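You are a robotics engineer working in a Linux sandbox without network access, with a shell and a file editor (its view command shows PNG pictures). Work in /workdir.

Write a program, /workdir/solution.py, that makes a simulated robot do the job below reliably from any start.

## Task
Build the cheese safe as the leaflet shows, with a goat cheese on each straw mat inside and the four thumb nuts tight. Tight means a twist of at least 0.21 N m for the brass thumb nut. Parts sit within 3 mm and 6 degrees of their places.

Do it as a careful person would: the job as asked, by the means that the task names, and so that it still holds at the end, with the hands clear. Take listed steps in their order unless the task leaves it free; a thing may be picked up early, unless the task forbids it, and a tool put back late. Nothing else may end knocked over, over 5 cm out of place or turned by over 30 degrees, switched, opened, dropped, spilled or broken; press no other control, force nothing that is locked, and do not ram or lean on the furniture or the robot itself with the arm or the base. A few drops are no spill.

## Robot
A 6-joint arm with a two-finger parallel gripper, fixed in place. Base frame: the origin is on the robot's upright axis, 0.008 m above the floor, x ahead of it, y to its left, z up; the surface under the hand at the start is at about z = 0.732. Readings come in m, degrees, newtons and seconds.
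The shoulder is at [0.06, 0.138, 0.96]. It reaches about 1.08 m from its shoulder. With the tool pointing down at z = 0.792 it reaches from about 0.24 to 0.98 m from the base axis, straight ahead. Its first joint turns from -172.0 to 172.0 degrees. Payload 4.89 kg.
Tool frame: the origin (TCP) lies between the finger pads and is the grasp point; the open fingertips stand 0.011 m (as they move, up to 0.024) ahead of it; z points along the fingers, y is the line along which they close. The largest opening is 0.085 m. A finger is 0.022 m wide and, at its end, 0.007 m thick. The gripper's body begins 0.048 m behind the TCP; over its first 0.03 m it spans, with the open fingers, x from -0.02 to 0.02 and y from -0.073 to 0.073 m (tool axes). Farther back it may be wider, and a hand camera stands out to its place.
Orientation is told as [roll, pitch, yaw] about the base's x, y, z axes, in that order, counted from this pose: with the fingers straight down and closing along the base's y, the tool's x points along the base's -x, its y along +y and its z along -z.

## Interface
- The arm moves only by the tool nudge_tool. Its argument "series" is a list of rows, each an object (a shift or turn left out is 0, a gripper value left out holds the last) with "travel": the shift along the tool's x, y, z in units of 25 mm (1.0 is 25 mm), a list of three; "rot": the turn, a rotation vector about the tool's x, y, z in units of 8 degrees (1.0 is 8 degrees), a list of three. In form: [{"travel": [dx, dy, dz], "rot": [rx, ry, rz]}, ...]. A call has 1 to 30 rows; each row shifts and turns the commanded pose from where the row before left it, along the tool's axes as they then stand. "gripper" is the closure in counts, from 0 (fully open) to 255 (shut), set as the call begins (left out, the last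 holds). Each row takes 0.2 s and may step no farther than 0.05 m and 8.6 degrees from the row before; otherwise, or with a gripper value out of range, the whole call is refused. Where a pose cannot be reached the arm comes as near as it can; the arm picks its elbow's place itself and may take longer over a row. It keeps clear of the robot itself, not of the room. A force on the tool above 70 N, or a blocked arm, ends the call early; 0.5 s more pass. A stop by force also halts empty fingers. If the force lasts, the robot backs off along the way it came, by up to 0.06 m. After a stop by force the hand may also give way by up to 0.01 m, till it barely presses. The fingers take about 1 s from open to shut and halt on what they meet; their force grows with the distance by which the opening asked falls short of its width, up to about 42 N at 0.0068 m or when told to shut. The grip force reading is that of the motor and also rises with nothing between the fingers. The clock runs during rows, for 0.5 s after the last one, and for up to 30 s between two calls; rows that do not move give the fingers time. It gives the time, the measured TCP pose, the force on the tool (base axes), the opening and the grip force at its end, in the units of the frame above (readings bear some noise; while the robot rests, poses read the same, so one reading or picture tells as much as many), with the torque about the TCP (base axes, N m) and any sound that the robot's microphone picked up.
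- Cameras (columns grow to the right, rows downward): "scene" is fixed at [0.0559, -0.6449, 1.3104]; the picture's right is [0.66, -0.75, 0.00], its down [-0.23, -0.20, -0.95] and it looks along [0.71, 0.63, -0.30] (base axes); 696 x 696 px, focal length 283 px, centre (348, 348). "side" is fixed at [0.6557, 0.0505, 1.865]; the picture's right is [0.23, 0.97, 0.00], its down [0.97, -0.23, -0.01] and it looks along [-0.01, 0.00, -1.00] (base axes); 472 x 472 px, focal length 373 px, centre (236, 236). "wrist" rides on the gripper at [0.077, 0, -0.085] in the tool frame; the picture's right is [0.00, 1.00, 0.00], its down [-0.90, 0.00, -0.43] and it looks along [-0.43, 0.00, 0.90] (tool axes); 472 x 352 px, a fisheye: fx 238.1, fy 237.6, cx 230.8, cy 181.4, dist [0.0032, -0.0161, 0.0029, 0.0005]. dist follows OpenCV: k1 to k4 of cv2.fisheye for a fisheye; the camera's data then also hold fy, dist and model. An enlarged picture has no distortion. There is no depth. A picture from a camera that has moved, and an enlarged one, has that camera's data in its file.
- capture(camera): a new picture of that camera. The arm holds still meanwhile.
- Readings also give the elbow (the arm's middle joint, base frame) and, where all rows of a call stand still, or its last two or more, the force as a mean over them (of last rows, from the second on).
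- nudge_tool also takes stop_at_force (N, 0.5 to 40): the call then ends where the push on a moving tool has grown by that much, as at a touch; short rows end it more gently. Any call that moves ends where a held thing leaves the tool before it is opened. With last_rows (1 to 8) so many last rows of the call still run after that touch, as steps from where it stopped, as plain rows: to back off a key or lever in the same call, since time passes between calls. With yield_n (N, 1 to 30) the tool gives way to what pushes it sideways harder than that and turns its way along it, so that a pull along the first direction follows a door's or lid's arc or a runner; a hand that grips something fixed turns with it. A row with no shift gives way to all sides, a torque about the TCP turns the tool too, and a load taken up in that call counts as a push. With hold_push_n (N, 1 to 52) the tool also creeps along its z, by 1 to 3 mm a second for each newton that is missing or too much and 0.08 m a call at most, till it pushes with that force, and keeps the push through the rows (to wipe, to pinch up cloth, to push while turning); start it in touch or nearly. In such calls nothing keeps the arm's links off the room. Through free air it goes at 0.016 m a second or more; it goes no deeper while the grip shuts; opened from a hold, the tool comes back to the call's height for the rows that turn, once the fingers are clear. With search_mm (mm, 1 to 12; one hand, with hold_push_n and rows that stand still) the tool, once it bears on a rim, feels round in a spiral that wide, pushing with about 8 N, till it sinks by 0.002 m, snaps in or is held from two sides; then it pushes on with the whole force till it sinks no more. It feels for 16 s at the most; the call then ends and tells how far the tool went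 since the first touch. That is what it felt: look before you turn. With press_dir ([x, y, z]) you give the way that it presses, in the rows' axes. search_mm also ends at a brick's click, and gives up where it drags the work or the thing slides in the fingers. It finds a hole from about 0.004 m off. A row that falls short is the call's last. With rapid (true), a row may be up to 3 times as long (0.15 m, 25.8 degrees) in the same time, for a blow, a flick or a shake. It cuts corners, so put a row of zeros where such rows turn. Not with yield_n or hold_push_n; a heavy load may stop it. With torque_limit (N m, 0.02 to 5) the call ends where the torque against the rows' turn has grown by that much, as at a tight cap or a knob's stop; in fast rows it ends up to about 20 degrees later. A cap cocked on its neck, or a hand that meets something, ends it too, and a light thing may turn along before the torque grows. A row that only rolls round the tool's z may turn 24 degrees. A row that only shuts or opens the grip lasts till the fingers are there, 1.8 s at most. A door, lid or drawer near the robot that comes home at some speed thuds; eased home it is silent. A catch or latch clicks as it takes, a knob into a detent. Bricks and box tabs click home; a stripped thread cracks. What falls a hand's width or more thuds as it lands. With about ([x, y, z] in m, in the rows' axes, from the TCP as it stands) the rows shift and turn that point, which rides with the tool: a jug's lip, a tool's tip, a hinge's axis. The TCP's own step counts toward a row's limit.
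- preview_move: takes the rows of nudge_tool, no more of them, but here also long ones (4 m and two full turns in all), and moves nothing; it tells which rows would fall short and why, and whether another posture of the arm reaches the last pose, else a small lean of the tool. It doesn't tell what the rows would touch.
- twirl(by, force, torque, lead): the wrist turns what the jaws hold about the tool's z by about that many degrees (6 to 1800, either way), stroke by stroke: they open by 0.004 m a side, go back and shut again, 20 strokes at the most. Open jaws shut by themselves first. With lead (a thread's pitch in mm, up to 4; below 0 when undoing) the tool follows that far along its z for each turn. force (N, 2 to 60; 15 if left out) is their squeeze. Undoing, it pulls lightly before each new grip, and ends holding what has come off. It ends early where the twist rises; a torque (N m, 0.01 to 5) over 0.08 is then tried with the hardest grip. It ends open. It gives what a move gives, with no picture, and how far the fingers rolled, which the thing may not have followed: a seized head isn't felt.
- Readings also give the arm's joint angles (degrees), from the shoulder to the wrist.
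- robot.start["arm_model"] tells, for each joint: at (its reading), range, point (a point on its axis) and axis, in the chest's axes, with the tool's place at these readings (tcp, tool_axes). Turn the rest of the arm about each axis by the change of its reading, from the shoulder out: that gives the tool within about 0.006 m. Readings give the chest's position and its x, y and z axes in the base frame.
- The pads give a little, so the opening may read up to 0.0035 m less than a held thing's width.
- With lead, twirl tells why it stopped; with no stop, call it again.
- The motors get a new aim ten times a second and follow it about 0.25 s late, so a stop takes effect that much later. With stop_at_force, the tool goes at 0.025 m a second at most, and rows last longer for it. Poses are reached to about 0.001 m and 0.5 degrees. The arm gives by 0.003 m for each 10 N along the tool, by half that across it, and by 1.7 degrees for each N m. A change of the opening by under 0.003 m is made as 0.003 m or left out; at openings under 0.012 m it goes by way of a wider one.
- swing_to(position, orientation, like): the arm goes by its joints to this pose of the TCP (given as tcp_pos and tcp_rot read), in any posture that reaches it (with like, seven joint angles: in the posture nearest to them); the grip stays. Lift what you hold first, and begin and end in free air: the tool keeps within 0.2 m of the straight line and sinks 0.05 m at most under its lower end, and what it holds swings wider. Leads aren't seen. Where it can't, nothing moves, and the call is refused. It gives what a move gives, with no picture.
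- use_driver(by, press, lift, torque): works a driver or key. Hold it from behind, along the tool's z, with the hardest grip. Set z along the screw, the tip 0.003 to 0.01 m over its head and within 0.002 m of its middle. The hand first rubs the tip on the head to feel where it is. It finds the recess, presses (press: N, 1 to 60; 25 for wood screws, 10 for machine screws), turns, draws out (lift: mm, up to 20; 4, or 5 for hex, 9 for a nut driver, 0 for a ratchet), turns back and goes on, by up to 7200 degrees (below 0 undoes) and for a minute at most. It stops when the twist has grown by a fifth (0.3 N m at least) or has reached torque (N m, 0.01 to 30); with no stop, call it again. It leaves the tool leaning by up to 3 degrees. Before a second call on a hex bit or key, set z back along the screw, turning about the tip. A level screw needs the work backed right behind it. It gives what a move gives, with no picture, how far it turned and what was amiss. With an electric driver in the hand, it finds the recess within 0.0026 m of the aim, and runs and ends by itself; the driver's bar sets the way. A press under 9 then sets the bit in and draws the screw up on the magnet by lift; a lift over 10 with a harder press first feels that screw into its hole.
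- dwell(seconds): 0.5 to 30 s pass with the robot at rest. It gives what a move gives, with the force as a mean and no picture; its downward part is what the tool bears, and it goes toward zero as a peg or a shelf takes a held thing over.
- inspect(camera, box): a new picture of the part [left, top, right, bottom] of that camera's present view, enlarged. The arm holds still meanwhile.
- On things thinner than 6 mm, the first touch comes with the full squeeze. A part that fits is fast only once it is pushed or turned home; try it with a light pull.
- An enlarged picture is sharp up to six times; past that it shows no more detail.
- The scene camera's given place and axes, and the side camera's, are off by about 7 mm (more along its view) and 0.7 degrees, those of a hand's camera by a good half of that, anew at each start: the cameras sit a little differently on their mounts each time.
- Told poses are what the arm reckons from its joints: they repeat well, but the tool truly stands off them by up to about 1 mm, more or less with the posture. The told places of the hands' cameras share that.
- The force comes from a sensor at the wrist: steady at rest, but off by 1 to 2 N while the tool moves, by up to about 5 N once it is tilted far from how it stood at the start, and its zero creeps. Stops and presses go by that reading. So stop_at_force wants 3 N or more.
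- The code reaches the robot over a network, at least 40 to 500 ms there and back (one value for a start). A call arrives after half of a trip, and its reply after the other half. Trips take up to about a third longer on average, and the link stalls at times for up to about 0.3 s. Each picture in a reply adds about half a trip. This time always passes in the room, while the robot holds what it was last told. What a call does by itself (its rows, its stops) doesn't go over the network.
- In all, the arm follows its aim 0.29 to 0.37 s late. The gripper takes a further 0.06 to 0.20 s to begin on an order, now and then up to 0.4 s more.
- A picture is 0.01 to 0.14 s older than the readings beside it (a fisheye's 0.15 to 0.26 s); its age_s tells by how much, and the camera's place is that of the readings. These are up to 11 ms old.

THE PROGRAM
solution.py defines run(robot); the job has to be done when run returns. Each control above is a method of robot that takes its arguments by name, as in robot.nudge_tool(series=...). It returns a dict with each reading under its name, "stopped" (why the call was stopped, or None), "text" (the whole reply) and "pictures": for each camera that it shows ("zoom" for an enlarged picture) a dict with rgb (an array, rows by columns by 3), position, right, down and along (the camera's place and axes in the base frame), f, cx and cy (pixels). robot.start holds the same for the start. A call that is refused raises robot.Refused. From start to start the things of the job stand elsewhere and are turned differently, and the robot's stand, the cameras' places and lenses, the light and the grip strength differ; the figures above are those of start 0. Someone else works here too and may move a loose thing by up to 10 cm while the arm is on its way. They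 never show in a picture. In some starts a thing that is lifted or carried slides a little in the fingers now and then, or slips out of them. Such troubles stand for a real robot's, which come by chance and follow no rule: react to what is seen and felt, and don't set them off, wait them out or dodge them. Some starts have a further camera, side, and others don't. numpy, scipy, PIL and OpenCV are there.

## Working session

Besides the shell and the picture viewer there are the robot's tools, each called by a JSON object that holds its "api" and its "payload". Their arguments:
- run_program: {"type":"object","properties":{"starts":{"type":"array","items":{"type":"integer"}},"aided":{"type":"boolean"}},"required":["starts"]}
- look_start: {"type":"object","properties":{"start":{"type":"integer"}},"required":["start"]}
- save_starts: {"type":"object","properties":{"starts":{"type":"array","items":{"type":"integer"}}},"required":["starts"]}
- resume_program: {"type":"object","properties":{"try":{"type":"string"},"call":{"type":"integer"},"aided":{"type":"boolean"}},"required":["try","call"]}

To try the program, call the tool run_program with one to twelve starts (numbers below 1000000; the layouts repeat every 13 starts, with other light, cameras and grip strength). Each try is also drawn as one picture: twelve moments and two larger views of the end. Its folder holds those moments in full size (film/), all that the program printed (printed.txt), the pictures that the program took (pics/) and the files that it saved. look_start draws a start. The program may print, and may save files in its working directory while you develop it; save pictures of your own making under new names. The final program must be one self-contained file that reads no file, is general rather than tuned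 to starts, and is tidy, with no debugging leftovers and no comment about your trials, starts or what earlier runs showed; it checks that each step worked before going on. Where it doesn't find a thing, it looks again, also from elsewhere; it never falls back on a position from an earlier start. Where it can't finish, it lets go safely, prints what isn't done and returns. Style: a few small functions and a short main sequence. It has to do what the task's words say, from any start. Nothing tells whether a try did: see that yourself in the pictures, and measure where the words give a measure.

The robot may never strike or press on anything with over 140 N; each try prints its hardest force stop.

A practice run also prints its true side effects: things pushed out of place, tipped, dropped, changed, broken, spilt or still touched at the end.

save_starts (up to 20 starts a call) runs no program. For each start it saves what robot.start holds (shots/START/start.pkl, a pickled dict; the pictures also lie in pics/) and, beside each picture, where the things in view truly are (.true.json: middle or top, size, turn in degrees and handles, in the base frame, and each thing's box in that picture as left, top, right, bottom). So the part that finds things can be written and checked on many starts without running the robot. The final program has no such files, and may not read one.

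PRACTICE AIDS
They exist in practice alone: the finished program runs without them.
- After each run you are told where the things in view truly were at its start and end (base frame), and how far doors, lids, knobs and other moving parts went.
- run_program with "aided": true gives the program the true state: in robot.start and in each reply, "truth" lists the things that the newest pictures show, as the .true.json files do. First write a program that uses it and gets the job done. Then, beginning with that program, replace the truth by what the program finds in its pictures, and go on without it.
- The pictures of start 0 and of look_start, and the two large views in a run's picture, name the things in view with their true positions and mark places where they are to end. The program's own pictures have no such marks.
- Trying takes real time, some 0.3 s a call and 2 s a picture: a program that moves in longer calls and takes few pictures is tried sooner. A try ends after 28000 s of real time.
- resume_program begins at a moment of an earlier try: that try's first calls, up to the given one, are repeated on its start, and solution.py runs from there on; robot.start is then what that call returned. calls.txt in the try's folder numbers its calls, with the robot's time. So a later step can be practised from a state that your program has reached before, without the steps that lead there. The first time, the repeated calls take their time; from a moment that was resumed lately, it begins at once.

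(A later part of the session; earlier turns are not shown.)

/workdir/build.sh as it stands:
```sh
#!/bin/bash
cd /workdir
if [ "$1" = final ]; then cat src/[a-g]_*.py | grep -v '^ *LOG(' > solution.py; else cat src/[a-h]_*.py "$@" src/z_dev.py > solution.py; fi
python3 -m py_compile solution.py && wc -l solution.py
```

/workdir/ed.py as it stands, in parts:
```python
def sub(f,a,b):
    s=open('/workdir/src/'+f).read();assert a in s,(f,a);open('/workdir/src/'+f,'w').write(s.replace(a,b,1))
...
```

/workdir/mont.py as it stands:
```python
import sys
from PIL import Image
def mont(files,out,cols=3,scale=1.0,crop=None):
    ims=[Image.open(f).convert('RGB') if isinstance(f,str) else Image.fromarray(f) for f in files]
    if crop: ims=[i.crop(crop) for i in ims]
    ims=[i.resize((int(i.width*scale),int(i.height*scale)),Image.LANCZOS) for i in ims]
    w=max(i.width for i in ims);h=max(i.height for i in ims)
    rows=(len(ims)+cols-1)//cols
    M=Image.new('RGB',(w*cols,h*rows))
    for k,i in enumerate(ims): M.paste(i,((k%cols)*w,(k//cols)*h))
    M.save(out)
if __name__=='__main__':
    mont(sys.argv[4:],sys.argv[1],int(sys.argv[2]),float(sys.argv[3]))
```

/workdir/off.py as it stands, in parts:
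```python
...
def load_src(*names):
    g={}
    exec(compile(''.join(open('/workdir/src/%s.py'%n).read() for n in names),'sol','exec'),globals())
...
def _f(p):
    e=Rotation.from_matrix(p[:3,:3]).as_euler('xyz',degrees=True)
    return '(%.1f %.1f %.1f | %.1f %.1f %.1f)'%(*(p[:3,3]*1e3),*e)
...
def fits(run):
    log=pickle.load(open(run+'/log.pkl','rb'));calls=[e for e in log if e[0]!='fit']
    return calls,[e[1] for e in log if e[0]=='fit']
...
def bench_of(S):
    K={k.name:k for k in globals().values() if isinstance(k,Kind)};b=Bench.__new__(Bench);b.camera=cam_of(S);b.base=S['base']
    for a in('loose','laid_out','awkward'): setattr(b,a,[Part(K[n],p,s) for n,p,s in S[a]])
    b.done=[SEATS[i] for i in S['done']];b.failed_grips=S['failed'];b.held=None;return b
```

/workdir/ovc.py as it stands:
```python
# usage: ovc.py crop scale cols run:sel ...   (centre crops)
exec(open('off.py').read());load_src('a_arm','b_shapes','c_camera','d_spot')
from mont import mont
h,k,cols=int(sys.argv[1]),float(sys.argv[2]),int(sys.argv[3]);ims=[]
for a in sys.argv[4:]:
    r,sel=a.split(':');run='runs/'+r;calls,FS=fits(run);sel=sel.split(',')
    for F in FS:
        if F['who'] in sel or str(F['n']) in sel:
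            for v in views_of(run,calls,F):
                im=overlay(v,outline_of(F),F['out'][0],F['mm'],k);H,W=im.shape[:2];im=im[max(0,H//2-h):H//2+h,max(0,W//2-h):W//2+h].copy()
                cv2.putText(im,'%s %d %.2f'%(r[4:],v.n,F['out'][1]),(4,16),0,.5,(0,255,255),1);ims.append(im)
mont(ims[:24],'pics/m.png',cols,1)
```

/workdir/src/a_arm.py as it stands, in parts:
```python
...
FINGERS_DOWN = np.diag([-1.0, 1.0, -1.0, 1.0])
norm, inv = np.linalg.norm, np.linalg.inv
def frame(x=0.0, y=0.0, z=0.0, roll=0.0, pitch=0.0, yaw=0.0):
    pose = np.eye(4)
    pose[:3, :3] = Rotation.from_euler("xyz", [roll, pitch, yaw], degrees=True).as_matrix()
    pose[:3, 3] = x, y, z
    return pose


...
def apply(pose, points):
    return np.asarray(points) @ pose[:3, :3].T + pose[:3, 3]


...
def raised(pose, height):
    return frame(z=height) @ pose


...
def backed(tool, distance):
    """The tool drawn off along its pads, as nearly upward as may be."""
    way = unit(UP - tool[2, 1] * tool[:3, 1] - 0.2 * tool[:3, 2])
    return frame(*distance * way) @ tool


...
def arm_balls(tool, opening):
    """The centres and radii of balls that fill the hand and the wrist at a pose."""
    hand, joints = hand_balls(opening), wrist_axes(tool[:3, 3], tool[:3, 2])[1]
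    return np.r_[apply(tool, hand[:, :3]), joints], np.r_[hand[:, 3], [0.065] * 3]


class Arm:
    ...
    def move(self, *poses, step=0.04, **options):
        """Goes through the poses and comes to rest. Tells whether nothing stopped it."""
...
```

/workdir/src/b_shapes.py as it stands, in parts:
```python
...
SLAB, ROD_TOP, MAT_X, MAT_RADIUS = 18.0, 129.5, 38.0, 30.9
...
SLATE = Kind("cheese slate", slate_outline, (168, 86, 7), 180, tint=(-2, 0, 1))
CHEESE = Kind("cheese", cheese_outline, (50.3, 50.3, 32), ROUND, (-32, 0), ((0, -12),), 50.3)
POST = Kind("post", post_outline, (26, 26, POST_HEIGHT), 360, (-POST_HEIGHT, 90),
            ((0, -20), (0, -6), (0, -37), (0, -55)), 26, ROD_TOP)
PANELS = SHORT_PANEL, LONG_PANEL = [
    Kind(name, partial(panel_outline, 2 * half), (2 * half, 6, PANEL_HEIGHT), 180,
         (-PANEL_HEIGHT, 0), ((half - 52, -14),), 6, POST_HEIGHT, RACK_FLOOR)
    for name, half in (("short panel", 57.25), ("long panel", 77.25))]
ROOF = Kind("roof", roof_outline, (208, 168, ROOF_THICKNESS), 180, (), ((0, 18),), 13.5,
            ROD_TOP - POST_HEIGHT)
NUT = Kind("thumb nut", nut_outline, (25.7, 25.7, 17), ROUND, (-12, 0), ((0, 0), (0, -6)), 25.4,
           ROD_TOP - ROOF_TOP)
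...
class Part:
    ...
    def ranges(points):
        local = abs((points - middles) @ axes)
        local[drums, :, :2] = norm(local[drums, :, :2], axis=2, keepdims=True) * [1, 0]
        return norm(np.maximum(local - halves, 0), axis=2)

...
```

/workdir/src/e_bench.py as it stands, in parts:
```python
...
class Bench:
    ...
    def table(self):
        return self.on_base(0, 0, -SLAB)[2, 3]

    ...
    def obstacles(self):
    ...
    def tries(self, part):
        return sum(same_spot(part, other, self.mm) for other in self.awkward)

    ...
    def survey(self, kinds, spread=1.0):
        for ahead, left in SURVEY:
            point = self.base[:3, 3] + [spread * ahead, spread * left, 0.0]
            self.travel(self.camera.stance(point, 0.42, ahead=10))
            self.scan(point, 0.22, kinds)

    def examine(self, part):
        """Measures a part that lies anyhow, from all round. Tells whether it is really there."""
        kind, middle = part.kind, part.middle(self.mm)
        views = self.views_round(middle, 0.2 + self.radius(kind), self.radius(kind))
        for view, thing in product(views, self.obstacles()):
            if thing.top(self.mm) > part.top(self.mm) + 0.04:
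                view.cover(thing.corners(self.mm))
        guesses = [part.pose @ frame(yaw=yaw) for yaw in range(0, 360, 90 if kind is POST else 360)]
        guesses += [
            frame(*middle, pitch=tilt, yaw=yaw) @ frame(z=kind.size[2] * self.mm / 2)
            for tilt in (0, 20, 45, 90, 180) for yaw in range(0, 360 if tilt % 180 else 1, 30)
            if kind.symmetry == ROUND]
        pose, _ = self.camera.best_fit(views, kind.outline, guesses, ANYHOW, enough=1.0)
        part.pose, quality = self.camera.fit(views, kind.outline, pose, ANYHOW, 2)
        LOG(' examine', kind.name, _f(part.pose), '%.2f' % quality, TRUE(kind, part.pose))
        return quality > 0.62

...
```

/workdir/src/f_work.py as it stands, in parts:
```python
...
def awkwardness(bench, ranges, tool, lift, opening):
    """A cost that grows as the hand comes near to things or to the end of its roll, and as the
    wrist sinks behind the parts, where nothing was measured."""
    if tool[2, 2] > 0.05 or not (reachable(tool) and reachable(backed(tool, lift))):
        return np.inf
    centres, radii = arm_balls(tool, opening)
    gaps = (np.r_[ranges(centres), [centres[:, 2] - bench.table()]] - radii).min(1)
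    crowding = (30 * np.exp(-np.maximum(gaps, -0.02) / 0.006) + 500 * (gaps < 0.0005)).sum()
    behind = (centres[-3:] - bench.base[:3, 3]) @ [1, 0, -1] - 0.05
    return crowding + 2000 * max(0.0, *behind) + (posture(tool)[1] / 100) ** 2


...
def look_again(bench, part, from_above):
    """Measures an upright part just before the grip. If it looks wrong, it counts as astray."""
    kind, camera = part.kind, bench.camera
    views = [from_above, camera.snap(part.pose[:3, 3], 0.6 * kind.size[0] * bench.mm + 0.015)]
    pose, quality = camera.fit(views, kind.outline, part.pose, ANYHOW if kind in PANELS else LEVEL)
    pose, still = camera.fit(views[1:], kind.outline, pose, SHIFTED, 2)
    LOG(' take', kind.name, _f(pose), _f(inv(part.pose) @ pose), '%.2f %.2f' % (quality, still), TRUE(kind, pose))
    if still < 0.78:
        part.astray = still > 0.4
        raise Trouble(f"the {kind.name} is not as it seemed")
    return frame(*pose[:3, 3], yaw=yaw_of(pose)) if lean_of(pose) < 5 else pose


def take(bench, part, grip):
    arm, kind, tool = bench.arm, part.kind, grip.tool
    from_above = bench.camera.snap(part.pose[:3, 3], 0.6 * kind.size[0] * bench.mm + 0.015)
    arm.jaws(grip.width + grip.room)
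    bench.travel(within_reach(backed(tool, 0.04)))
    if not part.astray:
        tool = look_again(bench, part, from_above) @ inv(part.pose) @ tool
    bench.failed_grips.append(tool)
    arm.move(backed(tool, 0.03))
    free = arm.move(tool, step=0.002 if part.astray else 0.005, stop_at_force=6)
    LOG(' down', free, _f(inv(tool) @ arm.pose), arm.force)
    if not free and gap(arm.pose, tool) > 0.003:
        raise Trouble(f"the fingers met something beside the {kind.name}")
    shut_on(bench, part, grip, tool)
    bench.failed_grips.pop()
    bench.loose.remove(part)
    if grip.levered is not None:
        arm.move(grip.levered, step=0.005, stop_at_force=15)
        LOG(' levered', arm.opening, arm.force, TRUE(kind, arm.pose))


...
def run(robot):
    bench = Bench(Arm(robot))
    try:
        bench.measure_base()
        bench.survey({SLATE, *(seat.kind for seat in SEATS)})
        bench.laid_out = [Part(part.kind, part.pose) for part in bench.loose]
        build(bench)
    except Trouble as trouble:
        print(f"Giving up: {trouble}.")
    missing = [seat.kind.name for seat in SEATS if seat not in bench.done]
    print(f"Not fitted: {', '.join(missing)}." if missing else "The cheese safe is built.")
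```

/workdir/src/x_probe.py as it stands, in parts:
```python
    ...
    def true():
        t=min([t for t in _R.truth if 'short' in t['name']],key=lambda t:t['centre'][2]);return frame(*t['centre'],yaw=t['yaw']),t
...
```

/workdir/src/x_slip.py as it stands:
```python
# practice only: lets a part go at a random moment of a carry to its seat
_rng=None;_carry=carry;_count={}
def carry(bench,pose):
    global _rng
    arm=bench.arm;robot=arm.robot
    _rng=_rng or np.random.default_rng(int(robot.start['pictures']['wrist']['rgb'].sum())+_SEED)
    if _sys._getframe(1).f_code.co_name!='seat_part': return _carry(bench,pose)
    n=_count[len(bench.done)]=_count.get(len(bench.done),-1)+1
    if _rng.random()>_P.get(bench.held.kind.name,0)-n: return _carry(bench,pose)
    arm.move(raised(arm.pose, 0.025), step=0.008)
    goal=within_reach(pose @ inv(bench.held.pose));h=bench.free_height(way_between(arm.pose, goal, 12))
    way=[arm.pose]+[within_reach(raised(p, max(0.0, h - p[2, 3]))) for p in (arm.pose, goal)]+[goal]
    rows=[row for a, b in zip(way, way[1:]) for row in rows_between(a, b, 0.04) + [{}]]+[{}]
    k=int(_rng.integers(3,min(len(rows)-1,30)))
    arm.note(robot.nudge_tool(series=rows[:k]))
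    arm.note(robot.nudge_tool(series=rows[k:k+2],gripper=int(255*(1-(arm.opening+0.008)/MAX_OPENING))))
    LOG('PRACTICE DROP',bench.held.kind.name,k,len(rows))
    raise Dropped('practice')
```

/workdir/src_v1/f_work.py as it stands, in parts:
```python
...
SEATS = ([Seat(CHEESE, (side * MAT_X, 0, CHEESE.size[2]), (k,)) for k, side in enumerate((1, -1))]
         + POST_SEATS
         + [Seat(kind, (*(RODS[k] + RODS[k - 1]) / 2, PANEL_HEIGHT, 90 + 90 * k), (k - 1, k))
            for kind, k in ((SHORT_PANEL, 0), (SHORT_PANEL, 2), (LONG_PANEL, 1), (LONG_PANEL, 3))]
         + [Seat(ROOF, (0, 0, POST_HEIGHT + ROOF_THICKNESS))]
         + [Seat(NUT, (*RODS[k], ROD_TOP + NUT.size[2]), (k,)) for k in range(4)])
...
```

```bash
cd /workdir && cat > t_hit.py <<'EOF'
exec(open('off.py').read());load_src('a_arm','b_shapes','c_camera','d_spot','e_bench')
for a in sys.argv[1:]:
    r,ns=a.split(':');run='runs/'+r;calls,FS=fits(run)
    for n in map(int,ns.split(',')):
        F=[F for F in FS if F['who']=='plan' and F['n']<=n][-1];b=bench_of(F['state'])
        rep=calls[n][2];tool=frame(*rep['tcp_pos'],*rep['tcp_rot'])@FINGERS_DOWN
        c,rad=arm_balls(tool,rep['grip_width']);G=b.ranges()(c)-rad;ob=b.obstacles()
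        o=np.argsort(G.min(1))[:3]
        print(r,n,_f(tool),rep['force'],rep['moment'],str(rep['stopped'])[:60])
        for i in o: print('    ',ob[i].kind.name,'%.1f'%(G[i].min()*1e3),np.round(apply(inv(tool),c[G[i].argmin()])*1e3))
EOF
python3 t_hit.py 025_start11:301,320,339,358,377,425 025_start12:297,316 025_start2:244; ls runs/025_start11/film | head -20
```

```text
025_start11 301 (800.6 222.1 847.4 | -172.4 -61.2 -94.3) [-2.2, -0.4, 5.2] [0.48, -0.03, 0.13] stopped in row 25: the force on the tool passed its limit at
     rod 22.7 [  8. -21.  20.]
     post 47.4 [-8. 21. 20.]
     post 70.4 [  7.  29. -22.]
025_start11 320 (796.7 228.1 826.2 | -177.1 -42.1 -90.1) [0.4, -1.6, 6.0] [0.35, 0.01, -0.08] stopped in row 3: the force on the tool changed by as much a
     post 23.4 [-7. 21. 20.]
     rod 29.6 [  8. -21.  20.]
     base 52.8 [-7. 21. 20.]
025_start11 339 (795.8 227.6 826.6 | 177.7 42.5 90.4) [0.1, -2.4, 7.6] [0.44, 0.0, -0.07] stopped in row 3: the force on the tool changed by as much a
     post 24.3 [  8. -21.  20.]
     rod 29.0 [-8. 21. 20.]
     base 53.1 [  8. -21.  20.]
025_start11 358 (790.7 217.7 799.3 | 179.6 14.9 91.3) [-1.0, 0.1, 1.7] [0.03, -0.16, 0.0] stopped in row 7: the force on the tool changed by as much a
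     post 3.9 [  2. -21.  20.]
     rod 14.9 [-45.   8. -93.]
     base 25.8 [ -3. -21.  20.]
025_start11 377 (790.5 226.1 818.5 | -179.5 -29.6 -88.2) [-0.7, -0.7, 2.6] [0.1, -0.12, 0.03] stopped in row 3: the force on the tool changed by as much a
     post 16.8 [-8. 21. 20.]
     rod 30.8 [  7. -21.  20.]
     base 46.1 [-8. 21. 20.]
025_start11 425 (790.3 216.4 785.2 | -179.5 -15.2 -88.3) [-0.1, -0.7, 0.2] [0.12, 0.01, 0.02] stopped in row 14: the force on the tool changed by as much 
     post 3.8 [  8. -21.  10.]
     rod 6.7 [  58.    0. -100.]
     base 11.8 [ 8. 21. 20.]
025_start12 297 (721.9 384.3 833.1 | 177.0 -27.8 -107.0) [0.0, -0.5, 4.8] [0.12, 0.08, 0.1] stopped in row 3: the force on the tool changed by as much a
     rod 22.6 [  8. -22.  19.]
     post 35.0 [ -8. -22.  19.]
     base 60.7 [ -8. -22.  19.]
025_start12 316 (721.8 384.0 833.1 | -177.5 27.8 72.6) [-0.5, 0.1, 3.3] [0.11, -0.01, 0.08] stopped in row 4: the force on the tool changed by as much a
     rod 22.4 [-7. 22. 19.]
     post 34.7 [ 8. 22. 19.]
     base 60.7 [ 8. 22. 19.]
025_start2 244 (587.5 544.2 856.7 | 156.5 6.6 -9.0) [-3.5, 1.4, 4.7] [0.11, -0.08, 0.16] stopped in row 26: the force on the tool passed its limit at
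     rod 41.4 [  7.  26. -21.]
     post 56.5 [  8. -18.  20.]
     post 69.4 [-8. 18. 20.]
00_0s.png
01_41s.png
02_77s.png
03_132s.png
04_191s.png
05_268s.png
06_345s.png
07_474s.png
08_675s.png
09_878s.png
10_976s.png
11_1093s.png
```

```bash
cd /workdir && python3 rec.py '025_start12' 278 320 -v | cut -c1-250; python3 - <<'EOF'
import json
for s in (11,12,2):
    T=json.load(open('/workdir/shots/%d/pics/000_side.true.json'%s))['things']
    print(s,[(t['name'],t['centre'],t.get('size'),t.get('yaw')) for t in T if t['name'] not in('round goat cheese','grooved post','brass thumb nut')])
EOF
ls runs/025_start12/film
```

```text
== 025_start12
280 examine post (716 378 762|-137 90 -65) 0.94 TRUE [698, 326, 762] yaw 161.0 tilt 90
282 sight rod (-0.3 -0.0 0.4|0.0 -0.0 -0.0) 1.00 
284 sight rod (-0.2 -0.2 -0.4|-0.0 -0.0 0.0) 0.97 
284 track (694 243 749|0.0 -0.0 97)
292 examine post (716 378 762|-83 90 -12.0) 0.91 TRUE [698, 326, 762] yaw 161.0 tilt 90
292 plan 208 (716 378 773|-180 -30 -109) (-5.2 0.0 9.7|-180 -60 -180) 26 (532 415 842|0.0 0.0 27)
296 [nudge_tool] STOP ['stops so far: 1, the hardest at 84 N', 'stopped in row 2: the force on the tool passed its limit at 84 N (the readings are from after the stop)']
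297 [nudge_tool] STOP ['stops so far: 1, the hardest at 84 N', 'stopped in row 3: force']
297 down False (23 -3.8 -56|-2.4 -2.2 -1.6) [ 0. -0.5 4.8]
297 TROUBLE the fingers met something beside the post post (722 384 833|177 -28 -107)
298 [nudge_tool] ['stops so far: 1, the hardest at 84 N']
299 [nudge_tool] ['stops so far: 1, the hardest at 84 N']
300 [nudge_tool] ['stops so far: 1, the hardest at 84 N']
301 sight rod (0.3 -0.1 0.1|0.0 -0.0 -0.0) 1.00 
302 [nudge_tool] ['stops so far: 1, the hardest at 84 N']
303 sight rod (0.4 -0.1 -0.3|0.0 -0.0 0.0) 1.00 
303 track (694 243 749|0.0 -0.0 97)
304 [nudge_tool] ['stops so far: 1, the hardest at 84 N']
306 [nudge_tool] ['stops so far: 1, the hardest at 84 N']
308 [nudge_tool] ['stops so far: 1, the hardest at 84 N']
310 [nudge_tool] ['stops so far: 1, the hardest at 84 N']
311 examine post (716 378 762|-112 90 -41) 0.96 TRUE [698, 326, 762] yaw 161.0 tilt 90
311 plan 210 (716 378 773|180 30 71) (5.2 0.0 9.7|180 -60 -0.0) 26 (532 415 842|0.0 0.0 -153)
313 [nudge_tool] ['stops so far: 1, the hardest at 84 N']
314 [nudge_tool] ['stops so far: 1, the hardest at 84 N']
315 [nudge_tool] STOP ['stops so far: 2, the hardest at 96 N', 'stopped in row 2: the force on the tool passed its limit at 96 N (the readings are from after the stop)']
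316 [nudge_tool] STOP ['stops so far: 2, the hardest at 96 N', 'stopped in row 4: force']
316 down False (-24 3.7 -55|2.0 2.2 -1.2) [-0.5 0.1 3.3]
316 TROUBLE the fingers met something beside the post post (722 384 833|-178 28 73)
317 [nudge_tool] ['stops so far: 2, the hardest at 96 N']
318 [nudge_tool] ['stops so far: 2, the hardest at 96 N']
319 [nudge_tool] ['stops so far: 2, the hardest at 96 N']
320 sight rod (-0.0 0.0 0.2|-0.0 0.0 -0.0) 0.99 
11 [('short mesh panel', [0.804, 0.297, 0.799], [0.118, 0.006, 0.112], -95.0), ('short mesh panel', [0.847, 0.293, 0.799], [0.118, 0.006, 0.112], -95.0), ('long mesh panel', [0.89, 0.29, 0.799], [0.16, 0.006, 0.112], -95.0), ('long mesh panel', [0.933, 0.286, 0.799], [0.16, 0.006, 0.112], -95.0), ('cheese safe roof', [0.893, -0.217, 0.755], [0.214, 0.173, 0.041], 161.0)]
12 [('short mesh panel', [0.657, 0.459, 0.794], [0.116, 0.006, 0.11], -61.0), ('short mesh panel', [0.694, 0.48, 0.794], [0.116, 0.006, 0.11], -61.0), ('long mesh panel', [0.731, 0.5, 0.794], [0.156, 0.006, 0.11], -61.0), ('long mesh panel', [0.769, 0.521, 0.794], [0.156, 0.006, 0.11], -61.0), ('cheese safe roof', [0.809, -0.071, 0.751], [0.21, 0.17, 0.04], -74.0)]
2 [('short mesh panel', [0.574, 0.593, 0.805], [0.113, 0.006, 0.107], -64.0), ('short mesh panel', [0.61, 0.611, 0.805], [0.113, 0.006, 0.107], -64.0), ('long mesh panel', [0.647, 0.629, 0.805], [0.152, 0.006, 0.107], -64.0), ('long mesh panel', [0.684, 0.648, 0.805], [0.152, 0.006, 0.107], -64.0), ('cheese safe roof', [0.758, 0.14, 0.763], [0.204, 0.165, 0.039], -157.0)]
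00_0s.png
01_28s.png
02_69s.png
03_93s.png
04_139s.png
05_177s.png
06_246s.png
07_313s.png
08_389s.png
09_493s.png
10_664s.png
11_804s.png
```

```bash
cd /workdir && python3 rec.py '025_start7' | head -60
```

```text
== 025_start7
46 DROP post 9 13
64 examine post (482 472 764|180 0 3) 0.86 TRUE [482, 472, 815] yaw -87.0 tilt 0
84 plan 6 (483 472 860|180 0 -177) (0 0 -6|180 0 -90) 24 False
122 DROP post 6 17
140 examine post (397 463 753|67 -90 -157) 0.92 TRUE [397, 412, 753] yaw 0.0 tilt 90
152 plan 97 (397 362 761|179 -65 91) (-8 0 3|-155 0 90) 24 False
192 DROP post 13 21
254 TROUBLE the post is not as it seemed post (541 422 880|-180 0 118)
268 examine post (541 423 849|0 0 116) 0.42 TRUE [541, 423, 808] yaw 117.0 tilt 0
290 plan 3 (541 423 839|-180 0 118) (0 0 -6|180 0 0) 24 False
294 TROUBLE the post is not as it seemed post (541 423 880|180 0 118)
320 TROUBLE the post is not as it seemed post (542 423 880|180 0 117)
332 TROUBLE the post is not as it seemed post (541 424 880|-180 0 116)
344 TROUBLE the post is not as it seemed post (541 424 881|180 0 118)
356 TROUBLE the post is not as it seemed post (541 423 879|180 0 116)
370 examine post (541 423 850|0 0 117) 0.49 TRUE [541, 423, 808] yaw 117.0 tilt 0
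392 plan 3 (541 423 839|180 0 117) (0 0 -6|180 0 0) 24 False
396 TROUBLE the post is not as it seemed post (541 424 880|180 0 118)
408 TROUBLE the post is not as it seemed post (541 425 880|-180 0 116)
420 TROUBLE the post is not as it seemed post (541 423 879|-180 0 116)
434 examine post (541 423 854|0 0 116) 0.53 TRUE [541, 423, 808] yaw 117.0 tilt 0
450 examine post (552 668 804|14 59 87) 0.34 TRUE [482, 473, 808] yaw -82.0 tilt 0
464 plan 3 (542 423 839|180 0 118) (0 0 -6|180 0 0) 24 False
468 TROUBLE the post is not as it seemed post (542 424 879|180 0 118)
480 TROUBLE the post is not as it seemed post (541 423 879|180 0 116)
494 examine post (541 423 850|0 0 117) 0.45 TRUE [541, 423, 808] yaw 117.0 tilt 0
510 examine post (523 586 753|167 -55 -94) 0.30 TRUE [482, 473, 808] yaw -82.0 tilt 0
524 plan 3 (542 423 839|-180 0 118) (0 0 -6|180 0 0) 24 False
528 TROUBLE the post is not as it seemed post (541 424 880|180 0 118)
```

```bash
cd /workdir && python3 rec.py '025_start7' 192 296 -v | grep -v 'sight rod\|track' | cut -c1-200; python3 ovc.py 200 0.8 4 025_start7:268 ; python3 - <<'EOF'
from PIL import Image
print(Image.open('/workdir/pics/m.png').size)
EOF
```

```text
== 025_start7
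192 [nudge_tool] ['heard: thud']
192 DROP post 13 21
192 TROUBLE practice post (580 380 997|-180 0.0 -158)
202 fallen post ['0.42', '0.41', '0.40', '0.39', '0.38'] ['(601 660 773|-3.8 80 65)', '(590 640 831|-52 -10.2 -26)', '(587 546 744|148 -72 -78)']
202 candidate (598 659 774|-29 79 42) 0.56
202 candidate (591 641 826|-56 -10.7 -25) 0.50
202 candidate (588 545 752|158 -81 -88) 0.53
208 plan 3 (380 702 837|-180 -0.0 158) (0.0 0.0 -5.6|180 0.0 90) 24 False
212 take post (380 702 843|0.0 -0.1 68) (0.0 -0.1 0.3|0.0 -0.1 -0.1) 1.00 1.00 TRUE [380, 701, 791] yaw 68.0 tilt 0
214 down True (1.4 0.1 0.5|0.2 0.0 0.0) [-0.4 -0.1 0.6]
215 shut 0.024 0.0241 35.9 [-0.1 -0.3 0.8]
219 in hand (-0.1 0.2 0.4|0.3 0.3 0.0) 0.83
222 line (0.6 -1.0 124|-0.2 -0.1 0.1) F[-0.4 0.3 0.3] TRUE [622, 333, 933] yaw 98.0 tilt 0
223 [nudge_tool] STOP ['stopped in row 13: force']
223 lower (0.4 -0.8 107|-0.2 -0.1 0.1) F[-0.5 0.2 0.3] TRUE [622, 333, 916] yaw 98.0 tilt 0
224 [nudge_tool] ['the tool went since the first touch: [-0.0007, 0.0001, -0.0802]']
224 search (-0.7 0.2 27|-0.1 0.6 -0.3) F[-0.5 0.4 0. ] TRUE [622, 333, 836] yaw 97.0 tilt 0
225 lower (-0.7 0.3 12.1|-0.1 0.6 -0.3) F[-0.1 0.5 0. ] TRUE [622, 332, 821] yaw 97.0 tilt 0
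226 in (0.0 0.8 12.4|0.5 -0.4 0.2) F[-3.4 -0.5 0.3] TRUE [622, 332, 821] yaw 98.0 tilt 1
227 [nudge_tool] STOP ['stopped in row 19: force']
227 lower (0.2 0.7 -0.7|0.3 -0.2 0.2) F[-0.8 0.3 0.8] TRUE [622, 333, 808] yaw 98.0 tilt 0
228 out (-1.0 -0.6 -0.1|-0.6 0.7 0.0) F[ 1.6 3.6 -1.3] TRUE [622, 332, 809] yaw 98.0 tilt 1
232 sight post (-0.4 -0.1 -0.7|-0.0 0.0 0.2) 0.94 TRUE [623, 332, 808] yaw 98.0 tilt 0
250 plan 3 (542 423 839|180 0.0 117) (0.0 -0.0 -5.6|180 0.0 -0.0) 24 False
254 take post (541 424 847|-0.0 -0.0 116) (1.3 0.2 2.0|-0.0 -0.0 -1.9) 0.40 0.43 TRUE [541, 423, 808] yaw 117.0 tilt 0
254 TROUBLE the post is not as it seemed post (541 422 880|-180 0.1 118)
268 examine post (541 423 849|-0.3 -0.2 116) 0.42 TRUE [541, 423, 808] yaw 117.0 tilt 0
276 fallen post ['0.42', '0.41', '0.40', '0.39', '0.39'] ['(555 671 799|1.4 71 74)', '(531 577 754|173 80 63)', '(479 594 739|-114 -29 170)']
276 candidate (556 669 799|15.6 74 87) 0.54
276 candidate (531 578 752|178 80 70) 0.54
276 candidate (480 593 741|-110 -22 167) 0.51
290 plan 3 (541 423 839|-180 0.0 118) (0.0 -0.0 -5.6|180 0.0 -0.0) 24 False
294 take post (541 424 848|-0.0 0.0 115) (1.4 0.2 2.5|-0.0 -0.0 -2.0) 0.40 0.36 TRUE [541, 423, 808] yaw 117.0 tilt 0
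294 TROUBLE the post is not as it seemed post (541 423 880|180 0.1 118)
(1512, 1890)
```

```bash
cd /workdir && cat ed.py && python3 - <<'EOF'
from ed import *
sub('src/e_bench.py','''        guesses = [part.pose @ frame(yaw=yaw) for yaw in range(0, 360, 90 if kind is POST else 360)]
''','''        guesses = [raised(part.pose, rise * self.mm) @ frame(yaw=yaw) for rise in (0, SLAB / 2, SLAB)
                   for yaw in range(0, 360, 90 if kind is POST else 360)]
''')
sub('src/f_work.py','part.astray = still > 0.4','part.astray = still > 0.4 or bench.tries(part) > 0')
sub('src/f_work.py','bench.survey({SLATE, *(seat.kind for seat in SEATS)})','bench.survey([SLATE, CHEESE, POST, *PANELS, ROOF, NUT])')
sub('src/f_work.py','''    centres, radii = arm_balls(tool, opening)
    gaps = (np.r_[ranges(centres), [centres[:, 2] - bench.table()]] - radii).min(1)
''','''    centres, radii = arm_balls(tool, opening)
    way = (backed(tool, 1.0) - tool)[:3, 3]
    nearest = np.min([ranges(centres + back * way) for back in (0, 0.025, 0.05)], axis=0)
    gaps = (np.r_[nearest, [centres[:, 2] - bench.table()]] - radii).min(1)
''')
sub('src/f_work.py','''    arm.move(backed(tool, 0.03))
    free = arm.move(tool, step=0.002 if part.astray else 0.005, stop_at_force=6)
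''','''    free = (arm.move(backed(tool, 0.03))
            and arm.move(tool, step=0.002 if part.astray else 0.005, stop_at_force=6))
''')
EOF
cat src/h_all.py; cat t_plan3.py
```

```text
def sub(f,a,b):
    s=open('/workdir/src/'+f).read();assert a in s,(f,a);open('/workdir/src/'+f,'w').write(s.replace(a,b,1))
def between(f,a,b,new):
    s=open('/workdir/src/'+f).read();i=s.index(a);j=s.index(b,i+1) if b else len(s);open('/workdir/src/'+f,'w').write(s[:i]+new+s[j:])
import warnings as _w;_w.simplefilter("ignore")
_ALL=list(SEATS)
exec(open('lay.py').read().split('ims=[]')[0]);load_src('a_arm','b_shapes','c_camera','d_spot','e_bench','f_work')
def LOG(*a): global S;S=a
def mk(s):
    T=allT(s);b=[t for t in T if 'base' in t['name']][0];mm=b['size'][1]/176 if b['size'][1]<b['size'][0] else b['size'][0]/176
    R={v:k for k,v in TN.items()};R['cheese slate']='cheese slate'
    L=[(R[t['name']],frame(*t['centre'][:2],t['foot_top_z'][1]-(30*mm if 'roof' in t['name'] else 0),yaw=t['yaw']),False) for t in T if t['name'] in R and t is not b and 'base' not in t['name']]
    L=[l for i,l in enumerate(L) if all(gap(l[1],m[1])>.01 for m in L[:i])]
    return bench_of(dict(base=frame(*b['centre'][:2],b['foot_top_z'][0]+18*mm,yaw=b['yaw']),mm=mm,mount=np.eye(4),loose=L,laid_out=L,awkward=[],done=[],failed=[]))
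def one(a):
    s,si,seed=a;b=mk(s);rng=np.random.default_rng(seed*100+s);seat=SEATS[si];kind=seat.kind
    for st in SEATS[:si+1]:
        p=min([p for p in b.loose if p.kind is st.kind],key=lambda p:norm(p.pose[:3,3]));b.loose.remove(p)
    b.done=SEATS[:si];size=np.array(kind.size)*b.mm;R=b.ranges();body=np.array(list(product(np.linspace(-0.5, 0.5, 9), repeat=3))) * size
    while True:
        att=frame(roll=rng.choice([90,180,41]) if kind is NUT else 90);u=rng.random()
        m=frame(*(p.pose*(1-u)+u*b.base)[:2,3]+rng.normal(0,.04,2),b.table()+abs(att[2,:3])@size/2,yaw=rng.uniform(0,360))@att
        if R(apply(m,body)).min()>0: break
    part=Part(kind,m@frame(z=size[2]/2),True);b.loose.append(part);t=time.time()
    try: g,goal=plan_grip(b,part,seat);r='%s take lean %.0f'%(S[1],lean_of(g.tool))+(' seat' if goal is None else ' goal tilt %.0f lean %.0f'%(lean_of(goal),lean_of(goal@inv(g.in_hand))))
    except Trouble as e: r=str(e)
    print(s,kind.name,'tilt %.0f'%np.degrees(np.arccos(m[2,2])),'gap %.0f'%(1e3*R(apply(m,body)).min()),r,'%.0fs'%(time.time()-t),flush=True)
from multiprocessing import Pool
if __name__=='__main__': Pool(2).map(one,[(s,int(si),0) for si in sys.argv[1:] for s in range(13)],1)Traceback (most recent call last):
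  File "<stdin>", line 2, in <module>
  File "/workdir/ed.py", line 2, in sub
    s=open('/workdir/src/'+f).read();assert a in s,(f,a);open('/workdir/src/'+f,'w').write(s.replace(a,b,1))
      ~~~~^^^^^^^^^^^^^^^^^^^
FileNotFoundError: [Errno 2] No such file or directory: '/workdir/src/src/e_bench.py'
```

```bash
cd /workdir && python3 - <<'EOF'
from ed import *
sub('e_bench.py','''        guesses = [part.pose @ frame(yaw=yaw) for yaw in range(0, 360, 90 if kind is POST else 360)]
''','''        guesses = [raised(part.pose, rise * self.mm) @ frame(yaw=yaw) for rise in (0, SLAB / 2, SLAB)
                   for yaw in range(0, 360, 90 if kind is POST else 360)]
''')
sub('f_work.py','part.astray = still > 0.4','part.astray = still > 0.4 or bench.tries(part) > 0')
sub('f_work.py','bench.survey({SLATE, *(seat.kind for seat in SEATS)})','bench.survey([SLATE, CHEESE, POST, *PANELS, ROOF, NUT])')
sub('f_work.py','''    centres, radii = arm_balls(tool, opening)
    gaps = (np.r_[ranges(centres), [centres[:, 2] - bench.table()]] - radii).min(1)
''','''    centres, radii = arm_balls(tool, opening)
    way = (backed(tool, 1.0) - tool)[:3, 3]
    nearest = np.min([ranges(centres + back * way) for back in (0, 0.025, 0.05)], axis=0)
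    gaps = (np.r_[nearest, [centres[:, 2] - bench.table()]] - radii).min(1)
''')
sub('f_work.py','''    arm.move(backed(tool, 0.03))
    free = arm.move(tool, step=0.002 if part.astray else 0.005, stop_at_force=6)
''','''    free = (arm.move(backed(tool, 0.03))
            and arm.move(tool, step=0.002 if part.astray else 0.005, stop_at_force=6))
''')
EOF
cat > src/x_cfg.py <<'EOF'
_SEED=0;_P={'short panel':.75,'long panel':.75,'roof':1,'thumb nut':.75}
EOF
./build.sh src/x_slip.py src/x_cfg.py; nproc; time python3 t_plan3.py 7 12 2>&1 | tail -30
```

```text
1603 solution.py
2
12 thumb nut tilt 90 gap 34 232 take lean 30 goal tilt 0 lean 60 2s
multiprocessing.pool.RemoteTraceback: 
"""
Traceback (most recent call last):
  File "/workdir/t_plan3.py", line 10, in one
    s,si,seed=a;b=mk(s);rng=np.random.default_rng(seed*100+s);seat=SEATS[si];kind=seat.kind
                  ~~^^^
  File "/workdir/t_plan3.py", line 4, in mk
    T=allT(s);b=[t for t in T if 'base' in t['name']][0];mm=b['size'][1]/176 if b['size'][1]<b['size'][0] else b['size'][0]/176
                ~~~~~~~~~~~~~~~~~~~~~~~~~~~~~~~~~~~~~^^^
IndexError: list index out of range
"""

The above exception was the direct cause of the following exception:

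Traceback (most recent call last):
  File "/workdir/t_plan3.py", line 23, in <module>
    if __name__=='__main__': Pool(2).map(one,[(s,int(si),0) for si in sys.argv[1:] for s in range(13)],1)
                             ~~~~~~~~~~~^^^^^^^^^^^^^^^^^^^^^^^^^^^^^^^^^^^^^^^^^^^^^^^^^^^^^^^^^^^^^^^^^
IndexError: list index out of range
real	0m37.478s
user	1m13.520s
sys	0m0.115s
```

{"api": "run_program", "payload": {"starts": [0,1,3,6], "aided": true}}

```text
start 0: the program crashed; ended at 590 s after 268 calls; force stops 0; side effects: safe panel0 is still touched; picture: runs/026_start0/film.png
truly, at the start (base frame, m): grooved post middle [0.694, 0.184, 0.783], turned -77.0 degrees; grooved post middle [0.644, 0.23, 0.783], turned 15.0 degrees; grooved post middle [0.799, 0.265, 0.783], turned 162.0 degrees; grooved post middle [0.674, 0.327, 0.783], turned 65.0 degrees; short mesh panel middle [0.853, 0.19, 0.79], turned -87.0 degrees; short mesh panel middle [0.893, 0.192, 0.79], turned -87.0 degrees; long mesh panel middle [0.932, 0.194, 0.79], turned -87.0 degrees; long mesh panel middle [0.971, 0.196, 0.79], turned -87.0 degrees; round goat cheese middle [0.657, -0.241, 0.754], turned 119.0 degrees; round goat cheese middle [0.531, -0.236, 0.746], turned -97.0 degrees; cheese safe roof middle [0.834, -0.308, 0.75], turned 170.0 degrees; brass thumb nut middle [0.515, -0.056, 0.739], turned 79.0 degrees; brass thumb nut middle [0.597, 0.088, 0.739], turned 79.0 degrees; brass thumb nut middle [0.952, -0.068, 0.739], turned 68.0 degrees; brass thumb nut middle [0.959, 0.062, 0.739], turned -148.0 degrees; cheese safe base middle [0.793, -0.016, 0.8], turned -103.0 degrees
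truly, at the end (base frame, m): grooved post middle [0.715, -0.08, 0.8], turned -13.0 degrees; grooved post middle [0.751, 0.074, 0.8], turned -102.0 degrees; grooved post middle [0.869, 0.048, 0.8], turned 167.0 degrees; grooved post middle [0.833, -0.107, 0.8], turned 77.0 degrees; short mesh panel middle [0.699, 0.185, 0.786], turned -16.0 degrees; short mesh panel middle [0.89, 0.193, 0.79], turned -87.0 degrees; long mesh panel middle [0.935, 0.194, 0.79], turned -87.0 degrees; long mesh panel middle [0.971, 0.196, 0.79], turned -87.0 degrees; round goat cheese middle [0.784, -0.051, 0.763], turned -133.0 degrees; round goat cheese middle [0.801, 0.018, 0.763], turned -85.0 degrees; cheese safe roof middle [0.834, -0.308, 0.75], turned 170.0 degrees; brass thumb nut middle [0.515, -0.056, 0.739], turned 79.0 degrees; brass thumb nut middle [0.597, 0.088, 0.739], turned 79.0 degrees; brass thumb nut middle [0.952, -0.068, 0.739], turned 68.0 degrees; brass thumb nut middle [0.959, 0.062, 0.739], turned -148.0 degrees; panel stand middle [0.912, 0.193, 0.744], turned -87.0 degrees
Trying again: practice.
Traceback (most recent call last):
  File "solution.py", line 1580, in run
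    try: _run(_R)
         ~~~~^^^^
  File "solution.py", line 1516, in run
    build(bench)
    ~~~~~^^^^^^^
  File "solution.py", line 1499, in build
    fill(bench, seat)
    ~~~~^^^^^^^^^^^^^
  File "solution.py", line 1442, in fill
    if not fetch(bench, part, seat):
           ~~~~~^^^^^^^^^^^^^^^^^^^
  File "solution.py", line 1271, in fetch
    grip, stopover = plan_grip(bench, part, seat)
                     ~~~~~~~~~^^^^^^^^^^^^^^^^^^^
  File "solution.py", line 1596, in plan_grip
    _R.log.append(('fit',dict(who='plan',n=_R.n,state=_state(bench),part=bench.loose.index(part),seat=_ALL.index(seat),mm=bench.mm),{}))
                                                                         ~~~~~~~~~~~~~~~~~^^^^^^
ValueError: Part(kind=Kind(name='short panel', outline=functools.partial(<function panel_outline at 0x7f56fb59bd80>, 114.5), size=(114.5, 6, 109.0), symmetry=180, flip=(-109.0, 0), pinches=((5.25, -14),), width=6, entry=110.0, floor=8.0, tint=(-1, 3, -1)), pose=array([[ 0.00323286, -0.22430976, -0.97451254,  0.64456793],
       [ 0.00418527,  0.97451213, -0.22429578,  0.17231937],
       [ 0.99998602, -0.00335349,  0.00408925,  0.78224157],
       [ 0.        ,  0.        ,  0.        ,  1.        ]]), astray=True) is not in list

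start 1: the program ran to its end; ended at 1248 s after 670 calls; force stops 0; side effects: none; picture: runs/026_start1/film.png
truly, at the start (base frame, m): grooved post middle [0.496, 0.201, 0.798], turned -133.0 degrees; grooved post middle [0.701, 0.247, 0.798], turned -44.0 degrees; grooved post middle [0.649, 0.325, 0.798], turned 151.0 degrees; grooved post middle [0.547, 0.348, 0.798], turned 116.0 degrees; short mesh panel middle [0.824, 0.337, 0.806], turned -129.0 degrees; short mesh panel middle [0.857, 0.31, 0.806], turned -129.0 degrees; long mesh panel middle [0.89, 0.284, 0.806], turned -129.0 degrees; long mesh panel middle [0.923, 0.257, 0.806], turned -129.0 degrees; round goat cheese middle [0.89, 0.094, 0.759], turned 94.0 degrees; round goat cheese middle [0.433, -0.142, 0.759], turned -67.0 degrees; cheese safe roof middle [0.742, -0.191, 0.763], turned 152.0 degrees; brass thumb nut middle [0.478, 0.373, 0.751], turned 109.0 degrees; brass thumb nut middle [0.548, 0.281, 0.751], turned -64.0 degrees; brass thumb nut middle [0.801, 0.029, 0.751], turned -78.0 degrees; brass thumb nut middle [0.448, 0.1, 0.751], turned 158.0 degrees; cheese slate middle [0.545, -0.093, 0.746], turned -103.0 degrees
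truly, at the end (base frame, m): grooved post middle [0.631, 0.196, 0.817], turned -103.0 degrees; grooved post middle [0.759, 0.166, 0.817], turned 171.0 degrees; grooved post middle [0.721, -0.002, 0.817], turned 77.0 degrees; grooved post middle [0.593, 0.028, 0.817], turned -12.0 degrees; short mesh panel middle [0.694, 0.18, 0.816], turned 166.0 degrees; short mesh panel middle [0.657, 0.013, 0.816], turned 166.0 degrees; long mesh panel middle [0.904, 0.097, 0.746], turned 154.0 degrees; long mesh panel middle [0.923, 0.257, 0.806], turned -129.0 degrees; round goat cheese middle [0.667, 0.059, 0.777], turned 178.0 degrees; round goat cheese middle [0.685, 0.134, 0.777], turned -49.0 degrees; cheese safe roof middle [0.742, -0.191, 0.763], turned 152.0 degrees; brass thumb nut middle [0.478, 0.373, 0.751], turned 109.0 degrees; brass thumb nut middle [0.548, 0.281, 0.751], turned -64.0 degrees; brass thumb nut middle [0.801, 0.029, 0.751], turned -78.0 degrees; brass thumb nut middle [0.448, 0.1, 0.751], turned 158.0 degrees; leaflet middle [1.046, -0.083, 0.876], turned -111.0 degrees
Trying again: practice.
Trying again: practice.
Trying again: the long panel cannot be reached.
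Trying again: the fingers met something beside the long panel.
Trying again: the fingers met something beside the long panel.
Trying again: the fingers met something beside the long panel.
Trying again: the fingers met something beside the long panel.
Trying again: the fingers met something beside the long panel.
Trying again: the fingers met something beside the long panel.
Trying again: the fingers met something beside the long panel.
Trying again: the fingers met something beside the long panel.
Trying again: the fingers met something beside the long panel.
Trying again: the fingers met something beside the long panel.
Giving up: the long panel could not be fitted.
Not fitted: long panel, long panel, roof, thumb nut, thumb nut, thumb nut, thumb nut.

start 3: the program crashed; ended at 751 s after 348 calls; force stops 0; side effects: safe panel2 is still touched; picture: runs/026_start3/film.png
truly, at the start (base frame, m): grooved post middle [0.515, 0.444, 0.797], turned -56.0 degrees; grooved post middle [0.428, 0.454, 0.797], turned 28.0 degrees; grooved post middle [0.384, 0.519, 0.797], turned -171.0 degrees; grooved post middle [0.463, 0.565, 0.797], turned 102.0 degrees; short mesh panel middle [0.597, 0.501, 0.805], turned -72.0 degrees; short mesh panel middle [0.638, 0.514, 0.805], turned -72.0 degrees; long mesh panel middle [0.68, 0.527, 0.805], turned -72.0 degrees; long mesh panel middle [0.721, 0.541, 0.805], turned -72.0 degrees; round goat cheese middle [0.455, 0.042, 0.757], turned 120.0 degrees; round goat cheese middle [0.337, 0.171, 0.757], turned -42.0 degrees; cheese safe roof middle [0.73, -0.068, 0.761], turned -81.0 degrees; brass thumb nut middle [0.775, 0.347, 0.749], turned 168.0 degrees; brass thumb nut middle [0.403, 0.308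, 0.749], turned -175.0 degrees; brass thumb nut middle [0.429, 0.243, 0.749], turned 12.0 degrees; brass thumb nut middle [0.782, 0.26, 0.749], turned 31.0 degrees; cheese slate middle [0.547, 0.068, 0.744], turned -85.0 degrees
truly, at the end (base frame, m): grooved post middle [0.686, 0.208, 0.816], turned 95.0 degrees; grooved post middle [0.535, 0.372, 0.816], turned -85.0 degrees; grooved post middle [0.553, 0.195, 0.816], turned 6.0 degrees; grooved post middle [0.67, 0.384, 0.816], turned -171.0 degrees; short mesh panel middle [0.603, 0.377, 0.815], turned -175.0 degrees; short mesh panel middle [0.605, 0.632, 0.804], turned 109.0 degrees; long mesh panel middle [0.426, 0.456, 0.82], turned 117.0 degrees; long mesh panel middle [0.727, 0.543, 0.805], turned -72.0 degrees; round goat cheese middle [0.607, 0.329, 0.775], turned 116.0 degrees; round goat cheese middle [0.614, 0.25, 0.775], turned 80.0 degrees; cheese safe roof middle [0.73, -0.068, 0.761], turned -81.0 degrees; brass thumb nut middle [0.775, 0.347, 0.749], turned 168.0 degrees; brass thumb nut middle [0.403, 0.308, 0.749], turned -175.0 degrees; brass thumb nut middle [0.429, 0.243, 0.749], turned 12.0 degrees; brass thumb nut middle [0.782, 0.26, 0.749], turned 31.0 degrees; panel stand middle [0.665, 0.523, 0.753], turned -72.0 degrees
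Trying again: the cheese is not as it seemed.
Trying again: practice.
Traceback (most recent call last):
  File "solution.py", line 1580, in run
    try: _run(_R)
         ~~~~^^^^
  File "solution.py", line 1516, in run
    build(bench)
    ~~~~~^^^^^^^
  File "solution.py", line 1499, in build
    fill(bench, seat)
    ~~~~^^^^^^^^^^^^^
  File "solution.py", line 1442, in fill
    if not fetch(bench, part, seat):
           ~~~~~^^^^^^^^^^^^^^^^^^^
  File "solution.py", line 1271, in fetch
    grip, stopover = plan_grip(bench, part, seat)
                     ~~~~~~~~~^^^^^^^^^^^^^^^^^^^
  File "solution.py", line 1596, in plan_grip
    _R.log.append(('fit',dict(who='plan',n=_R.n,state=_state(bench),part=bench.loose.index(part),seat=_ALL.index(seat),mm=bench.mm),{}))
                                                                         ~~~~~~~~~~~~~~~~~^^^^^^
ValueError: Part(kind=Kind(name='short panel', outline=functools.partial(<function panel_outline at 0x7f0dceb9fd80>, 114.5), size=(114.5, 6, 109.0), symmetry=180, flip=(-109.0, 0), pinches=((5.25, -14),), width=6, entry=110.0, floor=8.0, tint=(-1, 3, -1)), pose=array([[-4.61745772e-01, -8.87010818e-01, -1.62799319e-03,
         4.27320392e-01],
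       [ 8.87005444e-01, -4.61748641e-01,  3.08776383e-03,
         4.53375259e-01],
       [-3.49060357e-03, -1.82769246e-05,  9.99993908e-01,
         8.54022566e-01],
       [ 0.00000000e+00,  0.00000000e+00,  0.00000000e+00,
         1.00000000e+00]]), astray=True) is not in list

start 6: the program crashed; ended at 674 s after 313 calls; force stops 0; side effects: safe panel1 is still touched; picture: runs/026_start6/film.png
truly, at the start (base frame, m): grooved post middle [0.526, 0.13, 0.799], turned -135.0 degrees; grooved post middle [0.606, 0.253, 0.799], turned -10.0 degrees; grooved post middle [0.523, 0.368, 0.799], turned 139.0 degrees; grooved post middle [0.629, 0.394, 0.799], turned 62.0 degrees; short mesh panel middle [0.696, 0.327, 0.806], turned -105.0 degrees; short mesh panel middle [0.738, 0.316, 0.806], turned -105.0 degrees; long mesh panel middle [0.781, 0.304, 0.806], turned -105.0 degrees; long mesh panel middle [0.823, 0.292, 0.806], turned -105.0 degrees; round goat cheese middle [0.864, 0.035, 0.758], turned 144.0 degrees; round goat cheese middle [0.447, -0.235, 0.758], turned -150.0 degrees; cheese safe roof middle [0.742, -0.26, 0.762], turned 159.0 degrees; brass thumb nut middle [0.865, 0.226, 0.75], turned 141.0 degrees; brass thumb nut middle [0.493, 0.201, 0.75], turned 125.0 degrees; brass thumb nut middle [0.486, -0.066, 0.75], turned 4.0 degrees; brass thumb nut middle [0.573, 0.183, 0.75], turned 79.0 degrees
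truly, at the end (base frame, m): grooved post middle [0.628, 0.168, 0.818], turned -106.0 degrees; grooved post middle [0.709, -0.041, 0.818], turned 73.0 degrees; grooved post middle [0.577, -0.004, 0.818], turned -16.0 degrees; grooved post middle [0.759, 0.129, 0.818], turned 162.0 degrees; short mesh panel middle [0.694, 0.149, 0.817], turned 164.0 degrees; short mesh panel middle [0.565, 0.31, 0.799], turned 48.0 degrees; long mesh panel middle [0.781, 0.304, 0.806], turned -105.0 degrees; long mesh panel middle [0.823, 0.292, 0.806], turned -105.0 degrees; round goat cheese middle [0.683, 0.1, 0.777], turned 122.0 degrees; round goat cheese middle [0.658, 0.024, 0.777], turned -62.0 degrees; cheese safe roof middle [0.742, -0.26, 0.762], turned 159.0 degrees; brass thumb nut middle [0.865, 0.226, 0.75], turned 141.0 degrees; brass thumb nut middle [0.493, 0.201, 0.75], turned 125.0 degrees; brass thumb nut middle [0.486, -0.066, 0.75], turned 4.0 degrees; brass thumb nut middle [0.573, 0.183, 0.75], turned 79.0 degrees; panel stand middle [0.76, 0.31, 0.755], turned -105.0 degrees
Trying again: the cheese is not as it seemed.
Trying again: practice.
Traceback (most recent call last):
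  File "solution.py", line 1580, in run
    try: _run(_R)
         ~~~~^^^^
  File "solution.py", line 1516, in run
    build(bench)
    ~~~~~^^^^^^^
  File "solution.py", line 1499, in build
    fill(bench, seat)
    ~~~~^^^^^^^^^^^^^
  File "solution.py", line 1442, in fill
    if not fetch(bench, part, seat):
           ~~~~~^^^^^^^^^^^^^^^^^^^
  File "solution.py", line 1271, in fetch
    grip, stopover = plan_grip(bench, part, seat)
                     ~~~~~~~~~^^^^^^^^^^^^^^^^^^^
  File "solution.py", line 1596, in plan_grip
    _R.log.append(('fit',dict(who='plan',n=_R.n,state=_state(bench),part=bench.loose.index(part),seat=_ALL.index(seat),mm=bench.mm),{}))
                                                                         ~~~~~~~~~~~~~~~~~^^^^^^
ValueError: Part(kind=Kind(name='short panel', outline=functools.partial(<function panel_outline at 0x7f7cb0797d80>, 114.5), size=(114.5, 6, 109.0), symmetry=180, flip=(-109.0, 0), pinches=((5.25, -14),), width=6, entry=110.0, floor=8.0, tint=(-1, 3, -1)), pose=array([[ 0.66391738, -0.74773782, -0.01009303,  0.56466719],
       [ 0.74776119,  0.66396483, -0.00197794,  0.30920275],
       [ 0.00818039, -0.00623399,  0.99994711,  0.85617567],
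       [ 0.        ,  0.        ,  0.        ,  1.        ]]), astray=True) is not in list
```

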